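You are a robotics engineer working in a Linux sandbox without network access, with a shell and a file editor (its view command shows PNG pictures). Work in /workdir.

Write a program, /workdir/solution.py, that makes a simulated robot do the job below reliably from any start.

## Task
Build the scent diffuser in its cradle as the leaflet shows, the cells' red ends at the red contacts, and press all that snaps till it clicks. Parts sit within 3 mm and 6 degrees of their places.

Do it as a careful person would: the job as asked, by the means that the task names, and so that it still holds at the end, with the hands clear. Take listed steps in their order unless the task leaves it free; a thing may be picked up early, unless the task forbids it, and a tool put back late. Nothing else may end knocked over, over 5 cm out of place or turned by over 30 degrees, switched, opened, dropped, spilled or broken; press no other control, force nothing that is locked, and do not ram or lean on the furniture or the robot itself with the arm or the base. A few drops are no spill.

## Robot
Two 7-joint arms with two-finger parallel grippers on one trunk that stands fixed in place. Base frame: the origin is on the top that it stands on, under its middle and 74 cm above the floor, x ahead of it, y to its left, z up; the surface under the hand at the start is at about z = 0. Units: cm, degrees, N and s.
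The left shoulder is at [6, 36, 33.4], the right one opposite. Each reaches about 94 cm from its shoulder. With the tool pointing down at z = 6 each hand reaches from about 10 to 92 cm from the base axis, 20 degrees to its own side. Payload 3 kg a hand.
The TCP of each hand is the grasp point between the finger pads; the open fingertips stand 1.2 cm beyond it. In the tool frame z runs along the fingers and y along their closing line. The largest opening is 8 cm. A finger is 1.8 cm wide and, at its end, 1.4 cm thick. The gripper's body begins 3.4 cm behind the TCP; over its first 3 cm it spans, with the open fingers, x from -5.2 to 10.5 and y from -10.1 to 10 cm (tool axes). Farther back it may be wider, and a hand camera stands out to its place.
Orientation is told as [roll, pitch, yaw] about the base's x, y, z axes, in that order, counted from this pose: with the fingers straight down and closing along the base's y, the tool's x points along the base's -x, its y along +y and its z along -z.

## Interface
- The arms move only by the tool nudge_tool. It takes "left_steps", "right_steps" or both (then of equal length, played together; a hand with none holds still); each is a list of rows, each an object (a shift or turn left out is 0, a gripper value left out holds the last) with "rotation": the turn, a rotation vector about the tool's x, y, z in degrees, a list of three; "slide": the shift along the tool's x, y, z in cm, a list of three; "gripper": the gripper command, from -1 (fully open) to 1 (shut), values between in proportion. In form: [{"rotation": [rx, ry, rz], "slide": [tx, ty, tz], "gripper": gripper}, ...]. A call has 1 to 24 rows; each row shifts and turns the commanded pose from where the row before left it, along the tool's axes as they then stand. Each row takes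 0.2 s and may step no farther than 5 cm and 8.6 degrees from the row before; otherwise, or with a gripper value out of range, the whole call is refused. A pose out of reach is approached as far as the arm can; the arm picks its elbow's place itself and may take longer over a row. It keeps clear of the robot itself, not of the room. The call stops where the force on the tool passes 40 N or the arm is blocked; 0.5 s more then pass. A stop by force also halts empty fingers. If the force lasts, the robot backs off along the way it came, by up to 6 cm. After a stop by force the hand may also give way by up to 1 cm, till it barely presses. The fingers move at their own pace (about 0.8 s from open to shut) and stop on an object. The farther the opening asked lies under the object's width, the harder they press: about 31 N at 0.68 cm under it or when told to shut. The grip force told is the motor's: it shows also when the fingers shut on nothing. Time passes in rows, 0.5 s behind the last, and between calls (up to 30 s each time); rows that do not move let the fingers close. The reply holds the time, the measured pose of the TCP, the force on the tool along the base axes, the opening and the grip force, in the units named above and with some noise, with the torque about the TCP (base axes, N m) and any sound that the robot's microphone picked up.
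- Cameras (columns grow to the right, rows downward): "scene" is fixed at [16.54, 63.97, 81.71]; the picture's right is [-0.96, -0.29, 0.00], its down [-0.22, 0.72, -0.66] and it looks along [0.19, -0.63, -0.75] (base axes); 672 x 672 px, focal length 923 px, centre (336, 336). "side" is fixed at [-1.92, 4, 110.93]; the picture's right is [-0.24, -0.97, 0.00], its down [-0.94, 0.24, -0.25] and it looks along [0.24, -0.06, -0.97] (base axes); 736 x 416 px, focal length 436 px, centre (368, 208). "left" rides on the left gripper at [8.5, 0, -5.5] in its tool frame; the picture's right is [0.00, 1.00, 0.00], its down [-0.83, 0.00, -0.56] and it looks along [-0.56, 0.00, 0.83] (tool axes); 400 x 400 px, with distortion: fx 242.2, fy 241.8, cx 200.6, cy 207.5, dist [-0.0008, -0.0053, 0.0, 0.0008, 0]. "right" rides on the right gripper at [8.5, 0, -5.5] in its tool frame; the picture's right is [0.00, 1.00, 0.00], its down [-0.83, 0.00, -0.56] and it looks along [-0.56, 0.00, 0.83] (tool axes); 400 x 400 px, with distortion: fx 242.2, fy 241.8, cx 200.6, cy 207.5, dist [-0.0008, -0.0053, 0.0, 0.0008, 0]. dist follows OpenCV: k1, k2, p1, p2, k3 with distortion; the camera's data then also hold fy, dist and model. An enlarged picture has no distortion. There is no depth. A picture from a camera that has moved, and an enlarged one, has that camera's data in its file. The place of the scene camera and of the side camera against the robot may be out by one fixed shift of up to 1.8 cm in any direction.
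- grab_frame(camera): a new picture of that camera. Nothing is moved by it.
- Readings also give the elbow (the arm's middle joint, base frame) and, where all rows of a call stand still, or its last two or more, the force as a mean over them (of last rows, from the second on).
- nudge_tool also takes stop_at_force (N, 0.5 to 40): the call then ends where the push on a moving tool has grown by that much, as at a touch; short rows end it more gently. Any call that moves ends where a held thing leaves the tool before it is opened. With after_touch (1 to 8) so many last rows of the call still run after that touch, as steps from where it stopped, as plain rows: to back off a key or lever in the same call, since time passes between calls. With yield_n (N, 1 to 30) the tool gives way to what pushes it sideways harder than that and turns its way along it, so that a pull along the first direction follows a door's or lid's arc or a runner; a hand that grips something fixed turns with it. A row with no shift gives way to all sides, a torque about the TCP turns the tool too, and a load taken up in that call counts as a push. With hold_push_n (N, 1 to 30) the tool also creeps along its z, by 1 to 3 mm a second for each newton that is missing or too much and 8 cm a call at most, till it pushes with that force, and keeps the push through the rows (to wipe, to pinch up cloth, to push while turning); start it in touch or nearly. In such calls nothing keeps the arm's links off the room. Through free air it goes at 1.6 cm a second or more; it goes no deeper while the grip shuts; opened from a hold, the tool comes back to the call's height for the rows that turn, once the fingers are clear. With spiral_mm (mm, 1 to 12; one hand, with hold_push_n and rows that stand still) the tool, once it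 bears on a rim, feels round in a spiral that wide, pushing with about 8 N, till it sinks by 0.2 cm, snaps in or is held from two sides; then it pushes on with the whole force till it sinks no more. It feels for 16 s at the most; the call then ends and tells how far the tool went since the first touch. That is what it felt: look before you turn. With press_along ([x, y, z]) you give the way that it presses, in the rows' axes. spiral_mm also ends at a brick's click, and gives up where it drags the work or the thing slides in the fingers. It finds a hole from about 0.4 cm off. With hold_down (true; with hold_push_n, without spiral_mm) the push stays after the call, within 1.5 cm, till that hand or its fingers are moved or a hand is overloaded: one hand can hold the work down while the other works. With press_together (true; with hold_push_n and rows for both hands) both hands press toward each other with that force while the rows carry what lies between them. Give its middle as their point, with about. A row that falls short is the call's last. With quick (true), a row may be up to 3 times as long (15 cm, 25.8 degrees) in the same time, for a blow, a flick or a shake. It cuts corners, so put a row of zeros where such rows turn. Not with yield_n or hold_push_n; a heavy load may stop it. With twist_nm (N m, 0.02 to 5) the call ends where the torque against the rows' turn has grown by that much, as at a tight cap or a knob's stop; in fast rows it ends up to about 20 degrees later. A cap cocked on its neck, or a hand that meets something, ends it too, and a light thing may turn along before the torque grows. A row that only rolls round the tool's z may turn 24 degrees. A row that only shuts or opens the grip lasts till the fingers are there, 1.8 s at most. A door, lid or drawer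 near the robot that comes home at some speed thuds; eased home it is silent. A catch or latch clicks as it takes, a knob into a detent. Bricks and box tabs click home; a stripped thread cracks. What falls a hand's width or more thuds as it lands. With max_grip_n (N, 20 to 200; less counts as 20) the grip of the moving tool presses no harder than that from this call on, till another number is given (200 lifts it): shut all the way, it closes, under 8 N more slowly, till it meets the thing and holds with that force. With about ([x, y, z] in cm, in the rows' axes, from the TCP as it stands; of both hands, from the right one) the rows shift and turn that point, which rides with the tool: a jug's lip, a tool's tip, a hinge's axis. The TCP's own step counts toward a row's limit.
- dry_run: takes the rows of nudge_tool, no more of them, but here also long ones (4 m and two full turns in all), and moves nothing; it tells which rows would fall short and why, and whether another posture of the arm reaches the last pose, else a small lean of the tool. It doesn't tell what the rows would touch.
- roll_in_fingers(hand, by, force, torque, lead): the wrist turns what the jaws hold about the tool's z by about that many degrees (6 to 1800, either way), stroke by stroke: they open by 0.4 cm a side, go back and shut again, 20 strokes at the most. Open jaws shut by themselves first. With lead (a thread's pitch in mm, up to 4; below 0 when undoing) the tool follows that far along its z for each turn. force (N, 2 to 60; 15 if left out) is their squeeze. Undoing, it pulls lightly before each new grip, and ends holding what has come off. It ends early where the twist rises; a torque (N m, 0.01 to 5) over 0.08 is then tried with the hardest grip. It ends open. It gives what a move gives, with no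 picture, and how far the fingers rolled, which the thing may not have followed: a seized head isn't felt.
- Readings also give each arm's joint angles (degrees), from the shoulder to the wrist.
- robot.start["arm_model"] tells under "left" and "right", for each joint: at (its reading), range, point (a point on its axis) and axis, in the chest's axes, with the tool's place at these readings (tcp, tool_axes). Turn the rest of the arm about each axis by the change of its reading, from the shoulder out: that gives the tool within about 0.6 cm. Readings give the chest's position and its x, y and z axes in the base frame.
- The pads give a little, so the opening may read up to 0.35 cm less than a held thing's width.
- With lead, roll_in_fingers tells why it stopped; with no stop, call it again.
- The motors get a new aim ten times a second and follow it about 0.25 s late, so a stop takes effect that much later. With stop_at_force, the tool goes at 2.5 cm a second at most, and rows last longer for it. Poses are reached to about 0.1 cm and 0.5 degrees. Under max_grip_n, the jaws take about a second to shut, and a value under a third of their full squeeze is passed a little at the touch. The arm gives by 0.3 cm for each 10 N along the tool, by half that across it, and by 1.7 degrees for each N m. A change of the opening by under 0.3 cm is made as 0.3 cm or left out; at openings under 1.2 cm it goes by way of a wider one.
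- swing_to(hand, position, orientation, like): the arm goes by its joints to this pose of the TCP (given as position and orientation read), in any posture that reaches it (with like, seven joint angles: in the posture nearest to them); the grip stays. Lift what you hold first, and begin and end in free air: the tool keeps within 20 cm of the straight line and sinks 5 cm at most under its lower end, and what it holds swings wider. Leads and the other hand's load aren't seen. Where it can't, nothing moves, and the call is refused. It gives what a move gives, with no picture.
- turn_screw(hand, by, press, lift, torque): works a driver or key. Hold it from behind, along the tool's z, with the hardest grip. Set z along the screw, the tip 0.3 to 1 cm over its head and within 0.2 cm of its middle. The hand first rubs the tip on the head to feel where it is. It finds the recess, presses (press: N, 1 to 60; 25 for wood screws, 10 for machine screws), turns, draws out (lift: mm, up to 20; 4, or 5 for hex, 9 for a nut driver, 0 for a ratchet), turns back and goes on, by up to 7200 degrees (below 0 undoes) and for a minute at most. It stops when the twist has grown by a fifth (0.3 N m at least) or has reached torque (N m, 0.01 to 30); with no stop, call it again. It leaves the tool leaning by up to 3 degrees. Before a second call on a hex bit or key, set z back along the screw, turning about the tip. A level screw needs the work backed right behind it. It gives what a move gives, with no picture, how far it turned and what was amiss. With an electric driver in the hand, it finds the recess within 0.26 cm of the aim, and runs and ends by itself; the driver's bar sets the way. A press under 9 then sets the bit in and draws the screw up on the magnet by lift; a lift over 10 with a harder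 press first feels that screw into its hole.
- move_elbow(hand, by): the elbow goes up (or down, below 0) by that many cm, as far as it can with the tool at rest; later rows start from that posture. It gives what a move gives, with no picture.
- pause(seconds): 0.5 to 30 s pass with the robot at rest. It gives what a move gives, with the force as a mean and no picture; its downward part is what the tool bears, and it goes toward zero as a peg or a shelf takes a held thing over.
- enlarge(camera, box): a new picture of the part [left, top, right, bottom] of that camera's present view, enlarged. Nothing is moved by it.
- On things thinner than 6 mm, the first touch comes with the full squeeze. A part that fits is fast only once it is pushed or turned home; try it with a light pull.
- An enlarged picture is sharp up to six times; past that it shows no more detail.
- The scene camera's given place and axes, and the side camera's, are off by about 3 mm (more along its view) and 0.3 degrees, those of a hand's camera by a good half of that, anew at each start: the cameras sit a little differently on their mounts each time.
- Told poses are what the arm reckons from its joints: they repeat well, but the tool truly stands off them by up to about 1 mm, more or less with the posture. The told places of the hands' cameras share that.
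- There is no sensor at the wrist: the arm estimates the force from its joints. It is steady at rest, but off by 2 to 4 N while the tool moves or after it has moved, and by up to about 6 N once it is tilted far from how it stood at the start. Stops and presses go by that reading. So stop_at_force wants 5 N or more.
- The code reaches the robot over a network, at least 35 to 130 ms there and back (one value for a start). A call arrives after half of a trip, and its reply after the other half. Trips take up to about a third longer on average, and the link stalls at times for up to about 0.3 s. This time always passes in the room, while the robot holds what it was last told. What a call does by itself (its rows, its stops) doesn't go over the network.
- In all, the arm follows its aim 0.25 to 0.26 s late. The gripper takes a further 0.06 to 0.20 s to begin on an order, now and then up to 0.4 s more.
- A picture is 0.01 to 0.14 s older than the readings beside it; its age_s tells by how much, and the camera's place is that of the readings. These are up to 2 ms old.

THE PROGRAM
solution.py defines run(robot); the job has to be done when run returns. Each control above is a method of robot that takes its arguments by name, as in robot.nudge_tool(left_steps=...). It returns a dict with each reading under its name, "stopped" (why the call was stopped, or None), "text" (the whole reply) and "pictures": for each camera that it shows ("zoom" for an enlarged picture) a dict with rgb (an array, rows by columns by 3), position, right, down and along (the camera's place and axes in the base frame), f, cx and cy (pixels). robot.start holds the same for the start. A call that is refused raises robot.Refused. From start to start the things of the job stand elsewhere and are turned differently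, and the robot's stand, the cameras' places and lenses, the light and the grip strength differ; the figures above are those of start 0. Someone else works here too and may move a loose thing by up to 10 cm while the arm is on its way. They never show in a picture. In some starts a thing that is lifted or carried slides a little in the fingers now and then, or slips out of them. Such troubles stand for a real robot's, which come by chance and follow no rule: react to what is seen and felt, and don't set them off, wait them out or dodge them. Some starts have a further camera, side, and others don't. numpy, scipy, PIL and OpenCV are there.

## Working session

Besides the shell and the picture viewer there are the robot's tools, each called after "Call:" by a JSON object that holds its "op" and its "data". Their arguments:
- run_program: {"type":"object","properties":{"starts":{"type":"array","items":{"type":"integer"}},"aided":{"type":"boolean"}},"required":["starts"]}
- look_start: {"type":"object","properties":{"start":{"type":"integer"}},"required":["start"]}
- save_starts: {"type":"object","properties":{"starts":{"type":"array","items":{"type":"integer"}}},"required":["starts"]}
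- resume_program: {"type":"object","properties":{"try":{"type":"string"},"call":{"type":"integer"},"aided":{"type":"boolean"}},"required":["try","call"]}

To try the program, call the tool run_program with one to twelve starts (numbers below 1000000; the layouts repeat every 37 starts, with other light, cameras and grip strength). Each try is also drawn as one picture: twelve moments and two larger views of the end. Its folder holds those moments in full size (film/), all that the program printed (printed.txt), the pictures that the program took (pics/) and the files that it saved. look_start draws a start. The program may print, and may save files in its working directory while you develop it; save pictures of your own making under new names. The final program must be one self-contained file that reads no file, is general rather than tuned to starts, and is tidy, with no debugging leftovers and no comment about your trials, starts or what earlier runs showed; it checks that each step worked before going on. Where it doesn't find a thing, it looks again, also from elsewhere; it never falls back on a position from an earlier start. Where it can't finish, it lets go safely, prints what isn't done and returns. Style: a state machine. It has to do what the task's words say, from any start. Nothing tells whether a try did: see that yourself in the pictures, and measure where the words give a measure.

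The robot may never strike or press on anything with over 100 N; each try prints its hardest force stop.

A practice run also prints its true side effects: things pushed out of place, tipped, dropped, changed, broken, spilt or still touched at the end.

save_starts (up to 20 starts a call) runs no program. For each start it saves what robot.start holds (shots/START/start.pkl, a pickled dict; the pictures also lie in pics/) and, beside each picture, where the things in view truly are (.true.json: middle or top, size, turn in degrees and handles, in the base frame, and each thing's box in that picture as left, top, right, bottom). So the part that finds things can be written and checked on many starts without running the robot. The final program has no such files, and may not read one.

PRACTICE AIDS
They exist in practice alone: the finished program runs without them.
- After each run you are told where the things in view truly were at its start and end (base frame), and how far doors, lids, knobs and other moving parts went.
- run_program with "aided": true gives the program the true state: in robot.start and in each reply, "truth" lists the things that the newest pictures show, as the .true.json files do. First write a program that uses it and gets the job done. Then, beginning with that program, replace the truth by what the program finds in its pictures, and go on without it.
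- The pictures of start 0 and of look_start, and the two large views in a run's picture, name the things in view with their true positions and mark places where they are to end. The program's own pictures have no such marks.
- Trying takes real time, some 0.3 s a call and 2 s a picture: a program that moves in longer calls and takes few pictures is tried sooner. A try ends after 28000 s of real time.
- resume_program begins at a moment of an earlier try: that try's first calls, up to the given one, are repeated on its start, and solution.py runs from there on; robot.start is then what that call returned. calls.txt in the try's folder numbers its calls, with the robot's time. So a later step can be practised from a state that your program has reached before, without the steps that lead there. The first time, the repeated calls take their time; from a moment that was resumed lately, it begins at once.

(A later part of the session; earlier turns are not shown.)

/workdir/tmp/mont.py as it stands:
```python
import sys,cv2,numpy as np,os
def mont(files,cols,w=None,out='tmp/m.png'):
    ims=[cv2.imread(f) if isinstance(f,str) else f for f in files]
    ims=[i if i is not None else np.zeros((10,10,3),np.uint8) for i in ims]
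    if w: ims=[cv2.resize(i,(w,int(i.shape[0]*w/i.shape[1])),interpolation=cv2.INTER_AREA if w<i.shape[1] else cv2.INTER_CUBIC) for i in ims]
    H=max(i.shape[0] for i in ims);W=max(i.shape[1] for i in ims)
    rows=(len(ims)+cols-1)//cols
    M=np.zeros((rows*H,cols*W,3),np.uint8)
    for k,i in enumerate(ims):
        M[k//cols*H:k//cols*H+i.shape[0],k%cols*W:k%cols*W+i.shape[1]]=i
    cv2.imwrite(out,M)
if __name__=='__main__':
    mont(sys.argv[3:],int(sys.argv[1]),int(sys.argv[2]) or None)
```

Call:
{"op": "run_program", "data": {"starts": [0], "aided": true}}

```text
start 0: the program ran to its end; ended at 66 s after 93 calls; force stops 0; side effects: none; picture: runs/006_start0/film.png
truly, at the start (base frame, cm): diffuser chassis middle [15.5, 13.9, 1.6], turned 118.0 degrees; small fan middle [48.7, 0.5, 0.5], turned 138.0 degrees; circuit board middle [31.3, 12.1, 1.4], turned -80.0 degrees; filter pad middle [10.3, -16.5, 0.5], turned -90.0 degrees; scented tube bundle middle [47.0, -35.9, 3.4], turned 119.0 degrees; fan retainer middle [42.5, -5.5, 0.5], turned -101.0 degrees; fan retainer middle [53.1, 12.9, 0.5], turned -128.0 degrees; battery cell middle [43.0, 8.9, 0.7], turned 102.0 degrees; battery cell middle [42.7, 16.8, 0.7], turned 81.0 degrees; diffuser cover middle [30.3, -39.5, 1.7], turned 75.0 degrees; battery hatch middle [53.3, 27.6, 0.8], turned -177.0 degrees; speed knob middle [47.1, -11.5, 0.8], turned -176.0 degrees; green key cap middle [51.7, 18.9, 0.6], turned -67.0 degrees; red key cap middle [36.6, -0.7, 0.6], turned 150.0 degrees; turret cup middle [59.2, -31.3, 1.7], turned 145.0 degrees; clear sleeve middle [43.7, -20.0, 2.8], turned -44.0 degrees
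truly, at the end (base frame, cm): diffuser chassis middle [15.5, 13.9, 1.6], turned 118.0 degrees; small fan middle [48.7, 0.5, 0.5], turned 138.0 degrees; circuit board middle [31.3, 12.1, 1.4], turned -80.0 degrees; filter pad middle [10.3, -16.5, 0.5], turned -90.0 degrees; scented tube bundle middle [47.0, -35.9, 3.4], turned 119.0 degrees; fan retainer middle [42.5, -5.5, 0.5], turned -101.0 degrees; fan retainer middle [53.1, 12.9, 0.5], turned -128.0 degrees; battery cell middle [43.0, 8.9, 0.7], turned 102.0 degrees; battery cell middle [42.7, 16.8, 0.7], turned 81.0 degrees; diffuser cover middle [30.3, -39.5, 1.7], turned 75.0 degrees; battery hatch middle [53.3, 27.6, 0.8], turned -177.0 degrees; speed knob middle [47.1, -11.5, 0.8], turned -176.0 degrees; green key cap middle [51.7, 18.9, 0.6], turned -67.0 degrees; red key cap middle [36.6, -0.7, 0.6], turned 150.0 degrees; turret cup middle [59.2, -31.3, 1.7], turned 145.0 degrees; clear sleeve middle [39.1, -11.1, 2.8], turned 109.0 degrees
ed by as much as was asked; the commanded pose now lies on the row's line, as far along as the tool got
time_s: 38.8
left_position: [34.99, 50.02, 29.98]
left_orientation: [0.0, -0.1, 0.1]
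left_wrist_force: [-0.7, -0.1, 1.3]
left_wrist_torque: [0.11, -0.05, 0.19]
left_gripper_width: 8.01
left_grasp_force: 0.2
left_joint angles: [-11.3, -41.0, -14.3, 160.0, -10.7, 60.4, -16.8]
left_elbow: [-8.79, 35.08, 62.5]
right_position: [40.0, -27.02, 1.23]
right_orientation: [0.0, -0.1, 59.8]
right_wrist_force: [-0.6, -1.1, 2.2]
right_wrist_torque: [0.13, 0.12, 0.08]
right_gripper_width: 0.0
right_grasp_force: 24.4
right_joint angles: [-9.2, 21.7, 11.4, 155.9, -56.2, 5.0, -2.3]
right_elbow: [25.21, -37.5, 59.81]
right joints allow a turn about the tool's z of: [210.0, -220.0]
chest position: [0.01, -0.01, 33.39]
chest axes: [[1.0, 0.0, 0.0], [0.0, 1.0, 0.0], [0.0, 0.0, 1.0]]
stopped in row 15 (right hand): the force on the tool changed by as much as was asked; the commanded pose now lies on the row's line, as far along as the tool got 2.0284602642059326
pause t 40.5 [ 40.02 -27.02   1.23] [0.0, -0.1, 59.8] cam [ 35.68 -34.38   6.7 ] [ 0.283  0.487 -0.826] F [-0.1, -1.5, 1.8] w 0.0 23.7 None
push t 43.2 [ 40.02 -27.02   1.23] [-0.1, 0.0, 59.8] cam [ 35.68 -34.37   6.71] [ 0.284  0.486 -0.827] F [-2.4, -2.9, 20.1] w 0.0 24.1 None
time_s: 43.2
left_position: [34.99, 50.03, 29.98]
left_orientation: [0.0, -0.1, 0.1]
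left_wrist_force: [-0.7, -0.3, 1.1]
left_mean force: [-0.62, -0.28, 1.08]
left_wrist_torque: [0.12, -0.05, 0.19]
left_gripper_width: 8.01
left_grasp_force: 0.0
left_joint angles: [-11.3, -41.0, -14.3, 160.0, -10.7, 60.4, -16.8]
left_elbow: [-8.79, 35.08, 62.5]
right_position: [40.02, -27.02, 1.23]
right_orientation: [-0.1, 0.0, 59.8]
right_wrist_force: [-2.4, -2.9, 20.1]
right_mean force: [-2.4, -2.78, 19.71]
right_wrist_torque: [0.06, 0.3, 0.11]
right_gripper_width: 0.0
right_grasp_force: 24.1
right_joint angles: [-9.0, 21.7, 11.2, 155.8, -56.3, 5.0, -2.1]
right_elbow: [25.19, -37.4, 59.81]
right joints allow a turn about the tool's z of: [220.0, -220.0]
chest position: [0.0, -0.01, 33.39]
chest axes: [[1.0, 0.0, 0.0002], [0.0, 1.0, -0.0002], [-0.0002, 0.0002, 1.0]] 1.9048631191253662
pause t 44.9 [ 40.02 -27.02   1.23] [-0.1, 0.0, 59.8] cam [ 35.68 -34.37   6.71] [ 0.284  0.486 -0.827] F [-2.4, -2.8, 20.1] w 0.0 24.5 None
up1 t 45.8 [ 40.06 -26.97   1.69] [-0.1, -0.1, 59.8] cam [ 35.71 -34.34   7.2 ] [ 0.283  0.487 -0.826] F [-0.1, -1.0, 0.4] w 0.0 24.1 None
```

```bash
cd /workdir; grep -E "^(swing|pause|zero|0\.|go|grip|touch|push|up1)" runs/006_start0/printed.txt | cut -c1-210; ls runs/006_start0/film; R=runs/006_start0; python3 - <<'E'
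import sys,glob,cv2
sys.path.insert(0,'tmp')
from mont import mont
R='runs/006_start0/'
f=sorted(glob.glob(R+'film/*'))
a=[cv2.imread(x) for x in f[2:8]]
a=[x[60:400,150:490] for x in a]
mont(a,6,300,'tmp/m1.png')
mont([cv2.imread(R+n+'.png')[::-1,::-1].copy() for n in ('fingers_open','fingers_14','hand_a','hand_b')],2,760,'tmp/m.png')
E
```

```text
swing t 3.4 [ 37.96 -27.98  15.02] [0.1, -0.1, 19.9] cam [ 29.9  -30.88  20.51] [ 0.529  0.193 -0.827] F [0.2, -1.1, -0.5] w 8.01 0.0 None
pause t 4.6 [ 38.   -27.98  15.04] [0.1, 0.0, 19.8] cam [ 29.92 -30.88  20.52] [ 0.528  0.193 -0.827] F [0.2, -1.0, -0.7] w 8.01 0.2 None
pause t 5.8 [ 38.   -27.98  15.05] [0.1, 0.0, 19.8] cam [ 29.92 -30.88  20.52] [ 0.528  0.193 -0.827] F [0.3, -1.0, -0.5] w 8.01 0.1 None
pause t 7.0 [ 38.   -27.98  15.04] [0.1, 0.0, 19.8] cam [ 29.92 -30.88  20.52] [ 0.528  0.193 -0.827] F [0.3, -0.9, -0.6] w 8.01 0.1 None
zero t 7.9 [ 38.   -27.98  15.04] [0.1, 0.0, 19.8] cam [ 29.92 -30.88  20.52] [ 0.528  0.193 -0.827] F [0.3, -0.8, -0.7] w 8.01 0.0 None
zero t 8.8 [ 38.   -27.98  15.04] [0.1, 0.0, 19.8] cam [ 29.92 -30.88  20.52] [ 0.528  0.193 -0.827] F [0.2, -1.0, -0.6] w 8.01 0.1 None
zero t 9.7 [ 38.   -27.98  15.04] [0.1, 0.0, 19.8] cam [ 29.92 -30.88  20.52] [ 0.528  0.193 -0.827] F [0.3, -0.9, -0.6] w 8.01 0.1 None
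0.02 t 10.6 [ 38.   -27.98  15.04] [0.1, 0.0, 19.8] cam [ 29.92 -30.88  20.52] [ 0.528  0.193 -0.827] F [0.3, -1.0, -0.7] w 8.01 0.0 None
0.02 t 11.6 [ 38.   -27.98  15.05] [0.1, 0.0, 19.8] cam [ 29.92 -30.88  20.52] [ 0.528  0.193 -0.827] F [0.1, -0.9, -0.5] w 8.01 0.0 None
0.02 t 12.4 [ 38.   -27.98  15.04] [0.1, 0.0, 19.8] cam [ 29.92 -30.88  20.52] [ 0.528  0.193 -0.827] F [0.2, -1.0, -0.6] w 8.01 0.1 None
0.02 t 13.4 [ 37.88 -28.01  15.03] [0.1, 0.0, 19.8] cam [ 29.81 -30.9   20.5 ] [ 0.528  0.193 -0.827] F [0.1, -0.6, -0.6] w 8.01 0.2 None
0.1 t 14.4 [ 37.84 -27.91  15.03] [0.1, 0.0, 19.8] cam [ 29.78 -30.81  20.52] [ 0.528  0.192 -0.827] F [0.1, -0.9, -0.3] w 8.01 0.0 None
0.1 t 15.2 [ 37.81 -27.82  15.02] [0.1, 0.0, 19.8] cam [ 29.75 -30.71  20.51] [ 0.528  0.193 -0.827] F [-0.1, -1.2, -0.2] w 8.01 0.0 None
0.1 t 16.1 [ 37.8  -27.72  15.01] [0.1, 0.0, 19.8] cam [ 29.72 -30.63  20.5 ] [ 0.528  0.192 -0.827] F [-0.1, -1.1, 0.1] w 8.01 0.1 None
pause t 17.9 [ 37.8  -27.72  15.01] [0.1, 0.0, 19.8] cam [ 29.72 -30.63  20.5 ] [ 0.528  0.193 -0.827] F [-0.1, -0.9, -0.1] w 8.01 0.1 None
go t 19.3 [ 40.03 -27.04   4.99] [-0.1, 0.0, 0.2] cam [ 31.47 -27.07  10.48] [ 0.562  0.001 -0.827] F [0.8, -0.4, 0.3] w 8.01 0.1 None
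go t 20.2 [ 39.98 -26.97   5.01] [0.0, -0.1, 0.3] cam [ 31.41 -27.01  10.48] [ 0.562  0.004 -0.827] F [0.8, -1.1, 0.8] w 8.01 0.1 None
go t 21.1 [ 39.99 -27.01   5.  ] [0.0, -0.1, -0.2] cam [ 31.42 -26.97  10.47] [ 0.562 -0.001 -0.827] F [0.6, -0.9, 0.6] w 8.01 0.0 None
go t 22.2 [ 39.99 -27.01   5.  ] [0.0, -0.1, -0.2] cam [ 31.43 -26.97  10.47] [ 0.562 -0.002 -0.827] F [0.7, -0.8, 0.5] w 8.01 0.0 None
pause t 23.9 [ 39.99 -27.01   5.  ] [0.0, -0.1, -0.2] cam [ 31.43 -26.97  10.47] [ 0.562 -0.002 -0.827] F [0.6, -0.9, 0.5] w 8.01 0.0 None
go t 26.2 [ 39.99 -27.02   4.98] [0.3, 0.3, 60.5] cam [ 35.82 -34.41  10.51] [ 0.272  0.488 -0.83 ] F [0.2, 0.2, 0.8] w 8.01 0.1 None
go t 27.1 [ 40.03 -27.04   4.99] [0.0, -0.1, 59.8] cam [ 35.69 -34.39  10.46] [ 0.283  0.487 -0.826] F [-0.1, -0.1, 0.7] w 8.01 0.0 None
pause t 28.8 [ 40.04 -27.04   4.99] [0.0, -0.1, 59.8] cam [ 35.69 -34.39  10.46] [ 0.283  0.487 -0.826] F [-0.2, 0.0, 0.6] w 8.01 0.1 None
grip 4 t 30.1 [ 40.04 -27.05   4.99] [0.0, -0.1, 59.8] cam [ 35.69 -34.39  10.46] [ 0.283  0.487 -0.826] F [-0.1, -0.1, 0.7] w 3.99 0.0 None
grip 2 t 31.3 [ 40.04 -27.05   4.99] [0.0, -0.1, 59.8] cam [ 35.69 -34.39  10.46] [ 0.283  0.487 -0.826] F [-0.2, -0.1, 0.7] w 2.01 0.1 None
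grip 1 t 32.4 [ 40.04 -27.05   4.99] [0.0, -0.1, 59.8] cam [ 35.69 -34.39  10.46] [ 0.283  0.487 -0.826] F [-0.2, 0.1, 0.6] w 0.99 0.0 None
grip 0.6 t 34.0 [ 40.04 -27.05   4.99] [0.0, -0.1, 59.8] cam [ 35.69 -34.39  10.46] [ 0.283  0.487 -0.826] F [-0.2, 0.0, 0.6] w 0.57 0.1 None
grip 0 t 35.1 [ 40.04 -27.05   4.99] [0.0, -0.1, 59.8] cam [ 35.69 -34.39  10.46] [ 0.283  0.487 -0.826] F [-0.2, -0.1, 0.7] w 0.0 24.6 None
touch t 38.8 [ 40.   -27.02   1.23] [0.0, -0.1, 59.8] cam [ 35.66 -34.38   6.71] [ 0.283  0.486 -0.827] F [-0.6, -1.1, 2.2] w 0.0 24.4 stopped in row 15 (right hand): the force on the tool changed by as much as
pause t 40.5 [ 40.02 -27.02   1.23] [0.0, -0.1, 59.8] cam [ 35.68 -34.38   6.7 ] [ 0.283  0.487 -0.826] F [-0.1, -1.5, 1.8] w 0.0 23.7 None
push t 43.2 [ 40.02 -27.02   1.23] [-0.1, 0.0, 59.8] cam [ 35.68 -34.37   6.71] [ 0.284  0.486 -0.827] F [-2.4, -2.9, 20.1] w 0.0 24.1 None
pause t 44.9 [ 40.02 -27.02   1.23] [-0.1, 0.0, 59.8] cam [ 35.68 -34.37   6.71] [ 0.284  0.486 -0.827] F [-2.4, -2.8, 20.1] w 0.0 24.5 None
up1 t 45.8 [ 40.06 -26.97   1.69] [-0.1, -0.1, 59.8] cam [ 35.71 -34.34   7.2 ] [ 0.283  0.487 -0.826] F [-0.1, -1.0, 0.4] w 0.0 24.1 None
00_0s.png
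01_6s.png
02_12s.png
03_18s.png
04_24s.png
05_29s.png
06_41s.png
07_46s.png
08_51s.png
09_57s.png
10_62s.png
11_66s.png
```

View /workdir/tmp/m1.png

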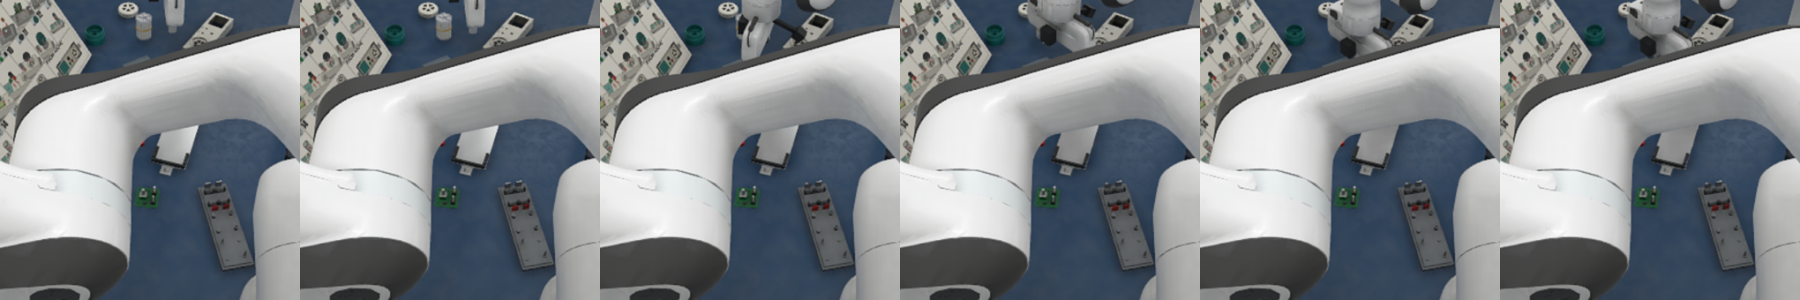

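View /workdir/tmp/m.png

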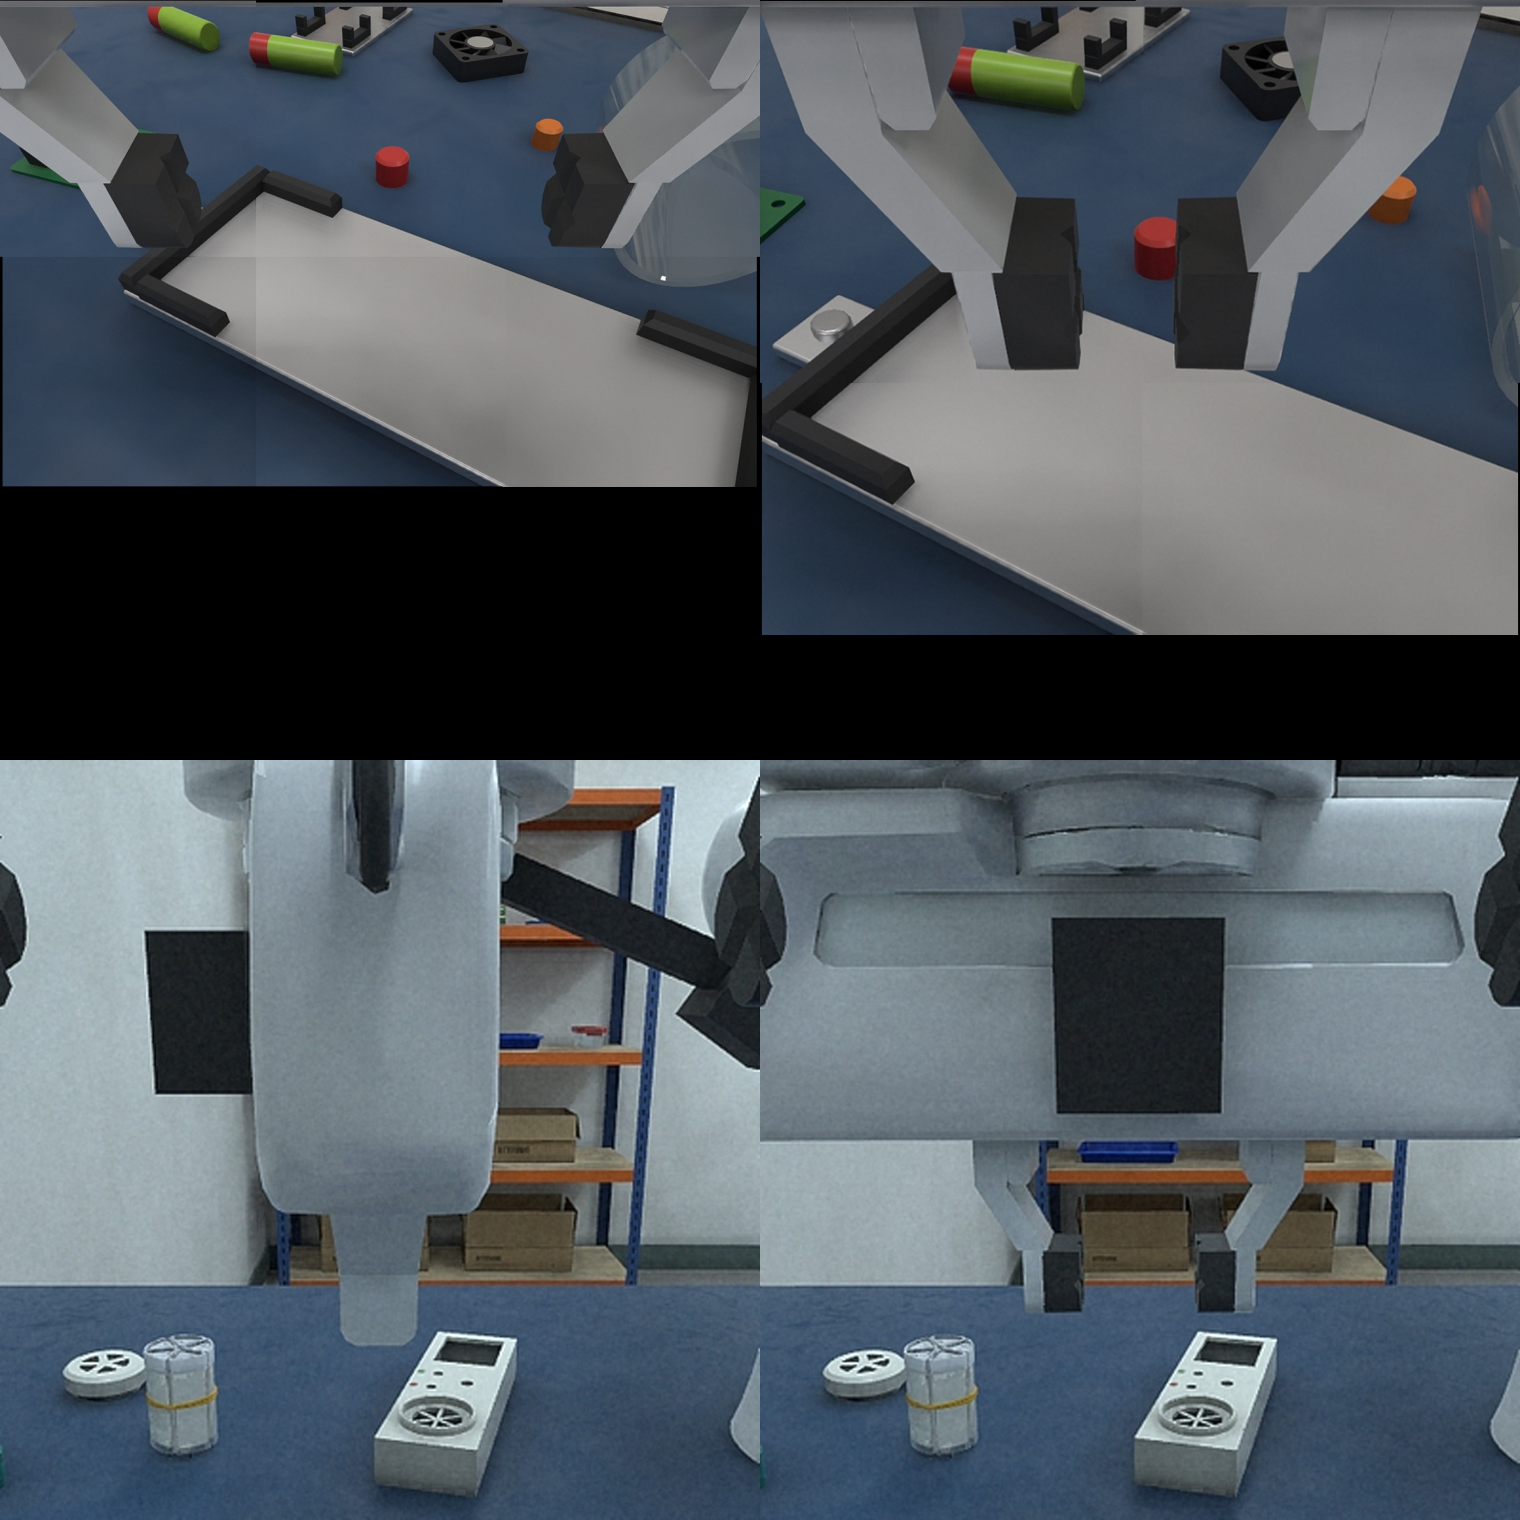

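```bash
mkdir -p /workdir/src; cd /workdir; cat > src/a_geometry.py <<'E'
import itertools
from dataclasses import dataclass, field

import cv2
import numpy as np
from scipy import ndimage
from scipy.spatial.transform import Rotation

# ----------------------------------------------------------------------------
# Poses: 4 x 4 matrices, lengths in cm, angles in degrees
# ----------------------------------------------------------------------------

UP = np.array([0.0, 0.0, 1.0])
POINTING_DOWN = np.diag([-1.0, 1.0, -1.0])


def frame(place=(0, 0, 0), axes=np.eye(3)):
    pose = np.eye(4)
    pose[:3, :3], pose[:3, 3] = axes, place
    return pose


def turn(vector):
    return Rotation.from_rotvec(np.array(vector, float), degrees=True).as_matrix()


def turn_of(axes):
    return Rotation.from_matrix(axes).as_rotvec(degrees=True)


def flat(x=0.0, y=0.0, z=0.0, yaw=0.0):
    return frame((x, y, z), turn((0, 0, yaw)))


def inverse(pose):
    return frame(-pose[:3, :3].T @ pose[:3, 3], pose[:3, :3].T)


def carry(pose, points):
    return np.asarray(points, float) @ pose[:3, :3].T + pose[:3, 3]


def shifted(pose, step):
    """The pose moved by step[:3] and turned in place by step[3:], both in base axes."""
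    step = np.r_[step, np.zeros(6 - len(step))]
    return frame(pose[:3, 3] + step[:3], turn(step[3:]) @ pose[:3, :3])


def step_between(start, end):
    return np.r_[end[:3, 3] - start[:3, 3], turn_of(end[:3, :3] @ start[:3, :3].T)]


def heading(vector):
    return float(np.degrees(np.arctan2(vector[1], vector[0])))


def wrapped(angle, period=360.0):
    return (angle + period / 2) % period - period / 2


def angle_between(a, b):
    return float(np.degrees(np.arctan2(np.linalg.norm(np.cross(a, b)), np.dot(a, b))))


def unit(vector):
    return vector / np.maximum(np.linalg.norm(vector, axis=-1, keepdims=True), 1e-9)


def polar(radius, angle):
    return radius * np.cos(np.radians(angle)), radius * np.sin(np.radians(angle))


def spread(xy, z, tilt, yaw):
    """Covariance of a pose, from its standard deviations."""
    return np.diag(np.square([xy, xy, z, tilt, tilt, yaw]).astype(float))


# ----------------------------------------------------------------------------
# Shapes: the edges that a thing shows, and the solids that hide edges
# ----------------------------------------------------------------------------

class Shape:
    def __init__(self, pitch=0.2):
        self.pitch = pitch
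        self.points, self.tangents = np.zeros((0, 3)), np.zeros((0, 3))
        self.boxes, self.cones, self.flanks = [], [], []

    def _count(self, length, least):
        return max(least, int(length / self.pitch + 0.437))

    def _add(self, points, tangents):
        self.points = np.vstack([self.points, points])
        self.tangents = np.vstack([self.tangents, np.broadcast_to(tangents, points.shape)])
        return self

    def line(self, a, b, margin=0.06):
        a, b = np.array(a, float), np.array(b, float)
        length = np.linalg.norm(b - a)
        share = min(margin / length, 0.3)
        return self._add(a + np.outer(np.linspace(share, 1 - share, self._count(length, 2)), b - a), unit(b - a))

    def loop(self, corners, z, margin=0.06):
        for a, b in zip(corners, corners[1:] + corners[:1]):
            self.line((*a, z), (*b, z), margin)
        return self

    def rectangle(self, x, y, z, margin=0.06):
        return self.loop([(x[0], y[0]), (x[1], y[0]), (x[1], y[1]), (x[0], y[1])], z, margin)

    def arc(self, radius, z, at=(0, 0), start=0.0, end=360.0):
        count = self._count(np.radians(end - start) * radius, max(2, int((end - start) / 30)))
        angles = start + (np.arange(count) + 0.5) * (end - start) / count
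        c, s = polar(1.0, angles)
        return self._add(np.c_[at[0] + radius * c, at[1] + radius * s, np.full(count, z)], np.c_[-s, c, 0 * c])

    def block(self, x, y, z):
        """A box that only hides."""
        self.boxes.append(np.sort([x, y, z], axis=1).T)
        return self

    def box(self, x, y, z, margin=0.06, foot=True, posts=True):
        self.rectangle(x, y, z[1], margin)
        if foot:
            self.rectangle(x, y, z[0], margin)
        if posts:
            for corner in itertools.product(x, y):
                self.line((*corner, z[0]), (*corner, z[1]))
        return self.block(x, y, z)

    def lathe(self, profile, at=(0, 0), rims=None):
        """A turned body; the profile of (radius, z) runs up its outside."""
        for i, (radius, z) in enumerate(profile):
            if radius > 0 and (rims is None or i in rims):
                self.arc(radius, z, at)
        for (r0, z0), (r1, z1) in zip(profile, profile[1:]):
            self.cones.append((*at, r0, z0, r1, z1))
            if z1 - z0 > 0.25:
                self.flanks.append((*at, r0, z0, r1, z1))
        return self

    def post(self, radius, z, at=(0, 0), chamfer=0.0, foot=True):
        top = [(radius, z[1] - chamfer), (radius - chamfer, z[1])] if chamfer else [(radius, z[1])]
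        return self.lathe([(0, z[0]), (radius, z[0]), *top, (0, z[1])], at, (1, 2, 3) if foot else (2, 3))

    def edges(self, eye):
        """Edge points and their directions, with the outlines of round bodies as seen from the eye."""
        points, tangents = [self.points], [self.tangents]
        for x, y, r0, z0, r1, z1 in self.flanks:
            away = max(np.hypot(eye[0] - x, eye[1] - y), 1e-6)
            cosine = (r0 + (r1 - r0) * (eye[2] - z0) / (z1 - z0)) / away
            if abs(cosine) < 1:
                shares = np.linspace(0.15, 0.85, self._count(z1 - z0, 2))
                for side in (-1, 1):
                    c, s = polar(1.0, heading(eye[:2] - (x, y)) + side * np.degrees(np.arccos(cosine)))
                    a, b = np.array([x + r0 * c, y + r0 * s, z0]), np.array([x + r1 * c, y + r1 * s, z1])
                    points.append(a + np.outer(shares, b - a))
                    tangents.append(np.tile(unit(b - a), (len(shares), 1)))
        return np.vstack(points), np.vstack(tangents)

    def hides(self, points, eye, swell=-0.012):
        """Which of the points lie behind one of the solids."""
        rays = eye - points
        reach = np.linalg.norm(rays, axis=1)[:, None]
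        rays = rays / reach
        rays[np.abs(rays) < 1e-9] = 1e-9
        hidden = np.zeros(len(points), bool)
        if self.boxes:
            boxes = np.array(self.boxes) + np.array([-swell, swell])[:, None]
            t = (boxes[None] - points[:, None, None]) / rays[:, None, None]
            enter, leave = t.min(2).max(2), t.max(2).min(2)
            hidden |= ((leave > np.maximum(enter, 0)) & (enter < reach)).any(1)
        if self.cones:
            x, y, r0, z0, r1, z1 = np.array(self.cones, float).T
            px, py, pz = points[:, :1] - x, points[:, 1:2] - y, points[:, 2:] - z0
            dx, dy, dz = rays[:, :1], rays[:, 1:2], rays[:, 2:]
            level = np.abs(z1 - z0) < 1e-6
            t = -pz / dz
            radius = np.hypot(px + t * dx, py + t * dy)
            inside = (radius > np.minimum(r0, r1) - swell - 0.013) & (radius < np.maximum(r0, r1) + swell)
            hidden |= (level & inside & (t > 0.04) & (t < reach)).any(1)
            rise = np.where(level, 1.0, z1 - z0)
            slope = (r1 - r0) / rise
            here = r0 + swell * np.sign(rise) + slope * pz
            a = dx ** 2 + dy ** 2 - (slope * dz) ** 2 + 1e-12
            b = px * dx + py * dy - here * slope * dz
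            square = b ** 2 - a * (px ** 2 + py ** 2 - here ** 2)
            for sign in (-1, 1):
                t = (-b + sign * np.sqrt(np.maximum(square, 0))) / a
                share = (pz + t * dz) / rise
                hidden |= (~level & (square > 0) & (t > 0.06) & (t < reach) & (share > 0) & (share < 1)).any(1)
        return hidden


def hidden_by(bodies, points, eye, swell):
    hidden = np.zeros(len(points), bool)
    for shape, pose in bodies:
        back = inverse(pose)
        hidden |= shape.hides(carry(back, points), carry(back, eye), swell)
    return hidden


E
cat > src/c_fitting.py <<'E'
# ----------------------------------------------------------------------------
# Pictures, and fitting a shape's edges to them
# ----------------------------------------------------------------------------

class Picture:
    """One pinhole picture; the camera's pose has the axes right, down and along."""

    def __init__(self, data, pose):
        self.rgb, self.pose, self.eye = data["rgb"], pose, pose[:3, 3]
        self.f, self.centre = data["f"], np.array([data["cx"], data["cy"]]) - 0.5
        self.size = np.array(self.rgb.shape[1::-1])
        self.soft = cv2.GaussianBlur(self.rgb.astype(np.float32), (0, 0), 0.8)

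    def project(self, points):
        local = (np.asarray(points, float) - self.eye) @ self.pose[:3, :3]
        depth = np.maximum(local[..., 2], 1e-3)
        return self.centre + self.f * local[..., :2] / depth[..., None], depth

    def shows(self, pixels, margin=0.0):
        return ((pixels >= margin) & (pixels <= self.size - 1 - margin)).all(-1)

    def sample(self, pixels, image=None):
        pixels = np.asarray(pixels, np.float32)
        return cv2.remap(self.soft if image is None else image, pixels[..., 0], pixels[..., 1],
                         cv2.INTER_LINEAR, borderMode=cv2.BORDER_REPLICATE)

    def on_plane(self, pixels, z):
        local = (np.asarray(pixels, float) - self.centre) / self.f
        rays = np.concatenate([local, np.ones_like(local[..., :1])], -1) @ self.pose[:3, :3].T
        return self.eye + rays * ((z - self.eye[2]) / np.minimum(rays[..., 2], -1e-6))[..., None]


@dataclass
class Fit:
    pose: np.ndarray
    cov: np.ndarray
    support: float = 0.0
    count: int = 0


@dataclass
class Crossings:
    """For each visible edge point: the picture's edges across it, in cm, and how a step of the pose moves it."""
    offsets: np.ndarray
    strengths: np.ndarray
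    levers: np.ndarray
    pixel: np.ndarray
    index: np.ndarray

    def agreement(self, steps, blur):
        width = np.maximum(blur, 1.1 * self.pixel).astype(np.float32)[:, None, None]
        moved = (self.levers @ steps.T).astype(np.float32)[:, None, :]
        miss = (self.offsets[:, :, None] - moved) / width
        return self.strengths[:, :, None] * np.exp(-0.5 * np.minimum(miss * miss, 50))


def visible_edges(shape, pose, eye, blockers):
    local_eye = carry(inverse(pose), eye)
    points, tangents = shape.edges(local_eye)
    index = np.flatnonzero(~shape.hides(points, local_eye))
    index = index[~hidden_by(blockers, carry(pose, points[index]), eye, 0.02)]
    return carry(pose, points[index]), tangents[index] @ pose[:3, :3].T, index


def edges_across(picture, pixels, normals, reach, keep=6):
    """The strongest edges within reach pixels along each normal: their offsets, and strengths from 0 to 1."""
    along = np.arange(-reach - 2, reach + 3)
    lines = pixels[:, None] + normals[:, None] * along[:, None]
    sideways = normals[:, None, ::-1] * (1, -1)
    profile = sum(picture.sample(lines + k * sideways) for k in (-4, -2, 0, 2, 4)) / 5
    profile = np.sqrt(profile + 8) * 16
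    slope = np.linalg.norm(profile[:, 2:] - profile[:, :-2], axis=2) / 2
    slope *= picture.shows(lines[:, 1:-1], 1)
    before, here, after = slope[:, :-2], slope[:, 1:-1], slope[:, 2:]
    floor = 1.2 + 2.0 * np.percentile(here, 35)
    strength = np.where((here > before) & (here >= after), here ** 3 / (here ** 3 + floor ** 3), 0)
    strength *= 0.75 + 0.25 * here / (here + 6 * floor)
    offset = along[2:-2] + 0.5 * (before - after) / np.minimum(before - 2 * here + after, -1e-6)
    best = np.argsort(-strength, axis=1)[:, :keep]
    return np.take_along_axis(offset, best, 1), np.take_along_axis(strength, best, 1)


def crossings(shape, pose, pictures, blockers, reach):
    found, seen = [], {}
    for picture in pictures:
        key = tuple(np.round(picture.eye, 1))
        if key not in seen:
            seen[key] = visible_edges(shape, pose, picture.eye, blockers)
        points, tangents, index = seen[key]
        pixels, depth = picture.project(points)
        run = (picture.project(points + 0.01 * tangents)[0] - pixels) * (depth / picture.f / 0.01)[:, None]
        use = picture.shows(pixels, 4) & (np.linalg.norm(run, axis=1) > 0.25) & (depth > 2)
        if not use.any():
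            continue
        points, pixels, pixel = points[use], pixels[use], depth[use] / picture.f
        normals = unit(run[use])[:, ::-1] * (1, -1)
        offsets, strengths = edges_across(picture, pixels, normals, int(np.clip(reach / np.median(pixel), 4, 70)))
        inward = -((pixels - picture.centre) * normals).sum(1) / picture.f
        push = np.c_[normals, inward] @ picture.pose[:3, :3].T
        levers = np.c_[push, np.radians(np.cross(points - pose[:3, 3], push))]
        found.append((offsets * pixel[:, None], strengths, levers, pixel, index[use]))
    if sum(len(item[0]) for item in found) < 8:
        return None
    offsets, strengths, levers, pixel, index = (np.concatenate(column) for column in zip(*found))
    return Crossings(offsets.astype(np.float32), strengths.astype(np.float32), levers, pixel, index)


def settle(cross, step, pull, prior, blurs):
    """Robust least squares on the step; pull is the way back to the expected pose, prior its information."""
    rows = np.arange(len(cross.pixel))
    information = prior
    for blur in blurs:
        agreement = cross.agreement(step[None], blur)[:, :, 0]
        best = agreement.argmax(1)
        weight = agreement[rows, best] / (np.maximum(blur, 1.1 * cross.pixel) ** 2) * min(1.0, 120 / len(rows))
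        weighted = cross.levers.T * weight
        information = prior + weighted @ cross.levers
        step = np.linalg.solve(information, weighted @ cross.offsets[rows, best] + prior @ pull)
    return step, information


def search(cross, cov, sway):
    """The step within the covariance that lays most edges on the picture's edges."""
    thin = slice(None, None, max(1, len(cross.pixel) // 220))
    some = Crossings(*(column[thin] for column in vars(cross).values()))
    root = np.linalg.cholesky(cov)
    dice = np.random.default_rng(0)
    tries = dice.normal(size=(900, 6)) * 1.2
    tries[0] = 0
    scale = 1.0
    while True:
        scale *= 0.45
        blur = 0.6 * scale * sway
        score = some.agreement(tries @ root.T, blur).max(1).mean(0) - 0.003 * (tries ** 2).sum(1)
        best = tries[np.argsort(-score)[:12]]
        if blur < 1.5 * np.median(some.pixel):
            return best[0] @ root.T
        tries = np.vstack([best, np.repeat(best, 35, axis=0) + dice.normal(size=(420, 6)) * scale])


def fit_shape(shape, pose, cov, pictures, blockers=()):
    """The pose, near the expected one, at which the shape's edges lie on those of the pictures."""
    probe = crossings(shape, pose, pictures, blockers, 0.0)
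    if probe is None:
        return Fit(pose, cov)
    sway = float(np.sqrt(np.einsum("ij,jk,ik->i", probe.levers, cov, probe.levers).mean()))
    found = shifted(pose, search(crossings(shape, pose, pictures, blockers, 3.2 * sway), cov, sway))
    prior = np.linalg.inv(cov)
    for width in (2.5, 1.5):
        cross = crossings(shape, found, pictures, blockers, 0.08)
        if cross is None:
            return Fit(pose, cov)
        blurs = np.median(cross.pixel) * np.linspace(width, 1.1, 6)
        step, information = settle(cross, np.zeros(6), step_between(found, pose), prior, blurs)
        found = shifted(found, step)
    support = cross.agreement(step[None], 1.5 * np.median(cross.pixel)).max(1).mean()
    return Fit(found, np.linalg.inv(information), float(support), len(cross.pixel))


E
cat > dev/core.py <<'E'
import glob
for _f in sorted(glob.glob('/workdir/src/*.py')): exec(compile(open(_f).read(),_f,'exec'))
np.set_printoptions(precision=3,suppress=True,linewidth=200)
def campose(c):
    A=np.c_[c['right'],c['down'],c['along']]; u,_,v=np.linalg.svd(A); return frame(c['position'],u@v)
def overlay(pic,bodies,blockers=(),size=None,gain=1.4,pad=25,flip=True):
    im=np.clip(pic.rgb[:,:,::-1]*gain,0,255).astype(np.uint8); U=[]
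    for sh,po in bodies:
        P,T,_=visible_edges(sh,po,pic.eye,blockers); u=pic.project(P)[0]; U.append(u[pic.shows(u)])
    U=np.vstack(U)
    if len(U)==0: return np.zeros((size or 100,size or 100,3),np.uint8)
    lo=U.min(0)-pad;hi=U.max(0)+pad; k=(size or 600)/(hi-lo).max(); W,H=((hi-lo)*k).astype(int)
    im=cv2.warpAffine(im,np.array([[k,0,-k*lo[0]],[0,k,-k*lo[1]]]),(W,H),flags=cv2.INTER_CUBIC)
    for u in (U-lo)*k: cv2.circle(im,(int(u[0]*16),int(u[1]*16)),14,(0,255,255),-1,cv2.LINE_AA,4)
    return im[::-1,::-1].copy() if flip else im
E
cat > dev/rect.py <<'E'
import sys,pickle; sys.path[:0]=['/workdir/dev','/workdir/tmp']
from core import *
from mont import mont
def load(n,R='runs/005_start0/'):
    c=pickle.load(open(R+n+'.pkl','rb')); return Picture(c,campose(c))
def rect(pic,pose,z,xr,yr,k,gain=1.4):
    X,Y=np.meshgrid(np.arange(xr[0],xr[1],1/k),np.arange(yr[1],yr[0],-1/k))
    u=pic.project(carry(pose,np.stack([X,Y,0*X+z],-1)))[0]
    im=np.clip(pic.sample(u,pic.rgb)[:,:,::-1]*gain,0,255).astype(np.uint8).copy()
    for x in range(int(np.ceil(xr[0])),int(xr[1])+1):
        for y in range(int(np.ceil(yr[0])),int(yr[1])+1):
            cv2.drawMarker(im,(int((x-xr[0])*k),int((yr[1]-y)*k)),(0,0,255) if x==y==0 else (0,255,255),0,6)
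    return im
if __name__=='__main__':
    a=rect(load('cradle_0'),flat(27.0,-5.6,0,-105),0.6,(-12.5,12.5),(-5,5),60,1.0)
    b=np.hstack([rect(load('bundle_0'),flat(47,-35.9,0,119),6.8,(-2.5,2.5),(-2.5,2.5),100,1.2),rect(load('cup_0'),flat(59.2,-31.3,0,145),1.7,(-3.125,3.125),(-3.125,3.125),80,1.8),rect(load('lid_0'),flat(54.6,-45.1,0,-104),2,(-3.125,3.125),(-3.125,3.125),80,1.2)])
    cv2.imwrite('tmp/m.png',np.vstack([a,b]))
E
python3 dev/rect.py
```

```text
(no output)
```

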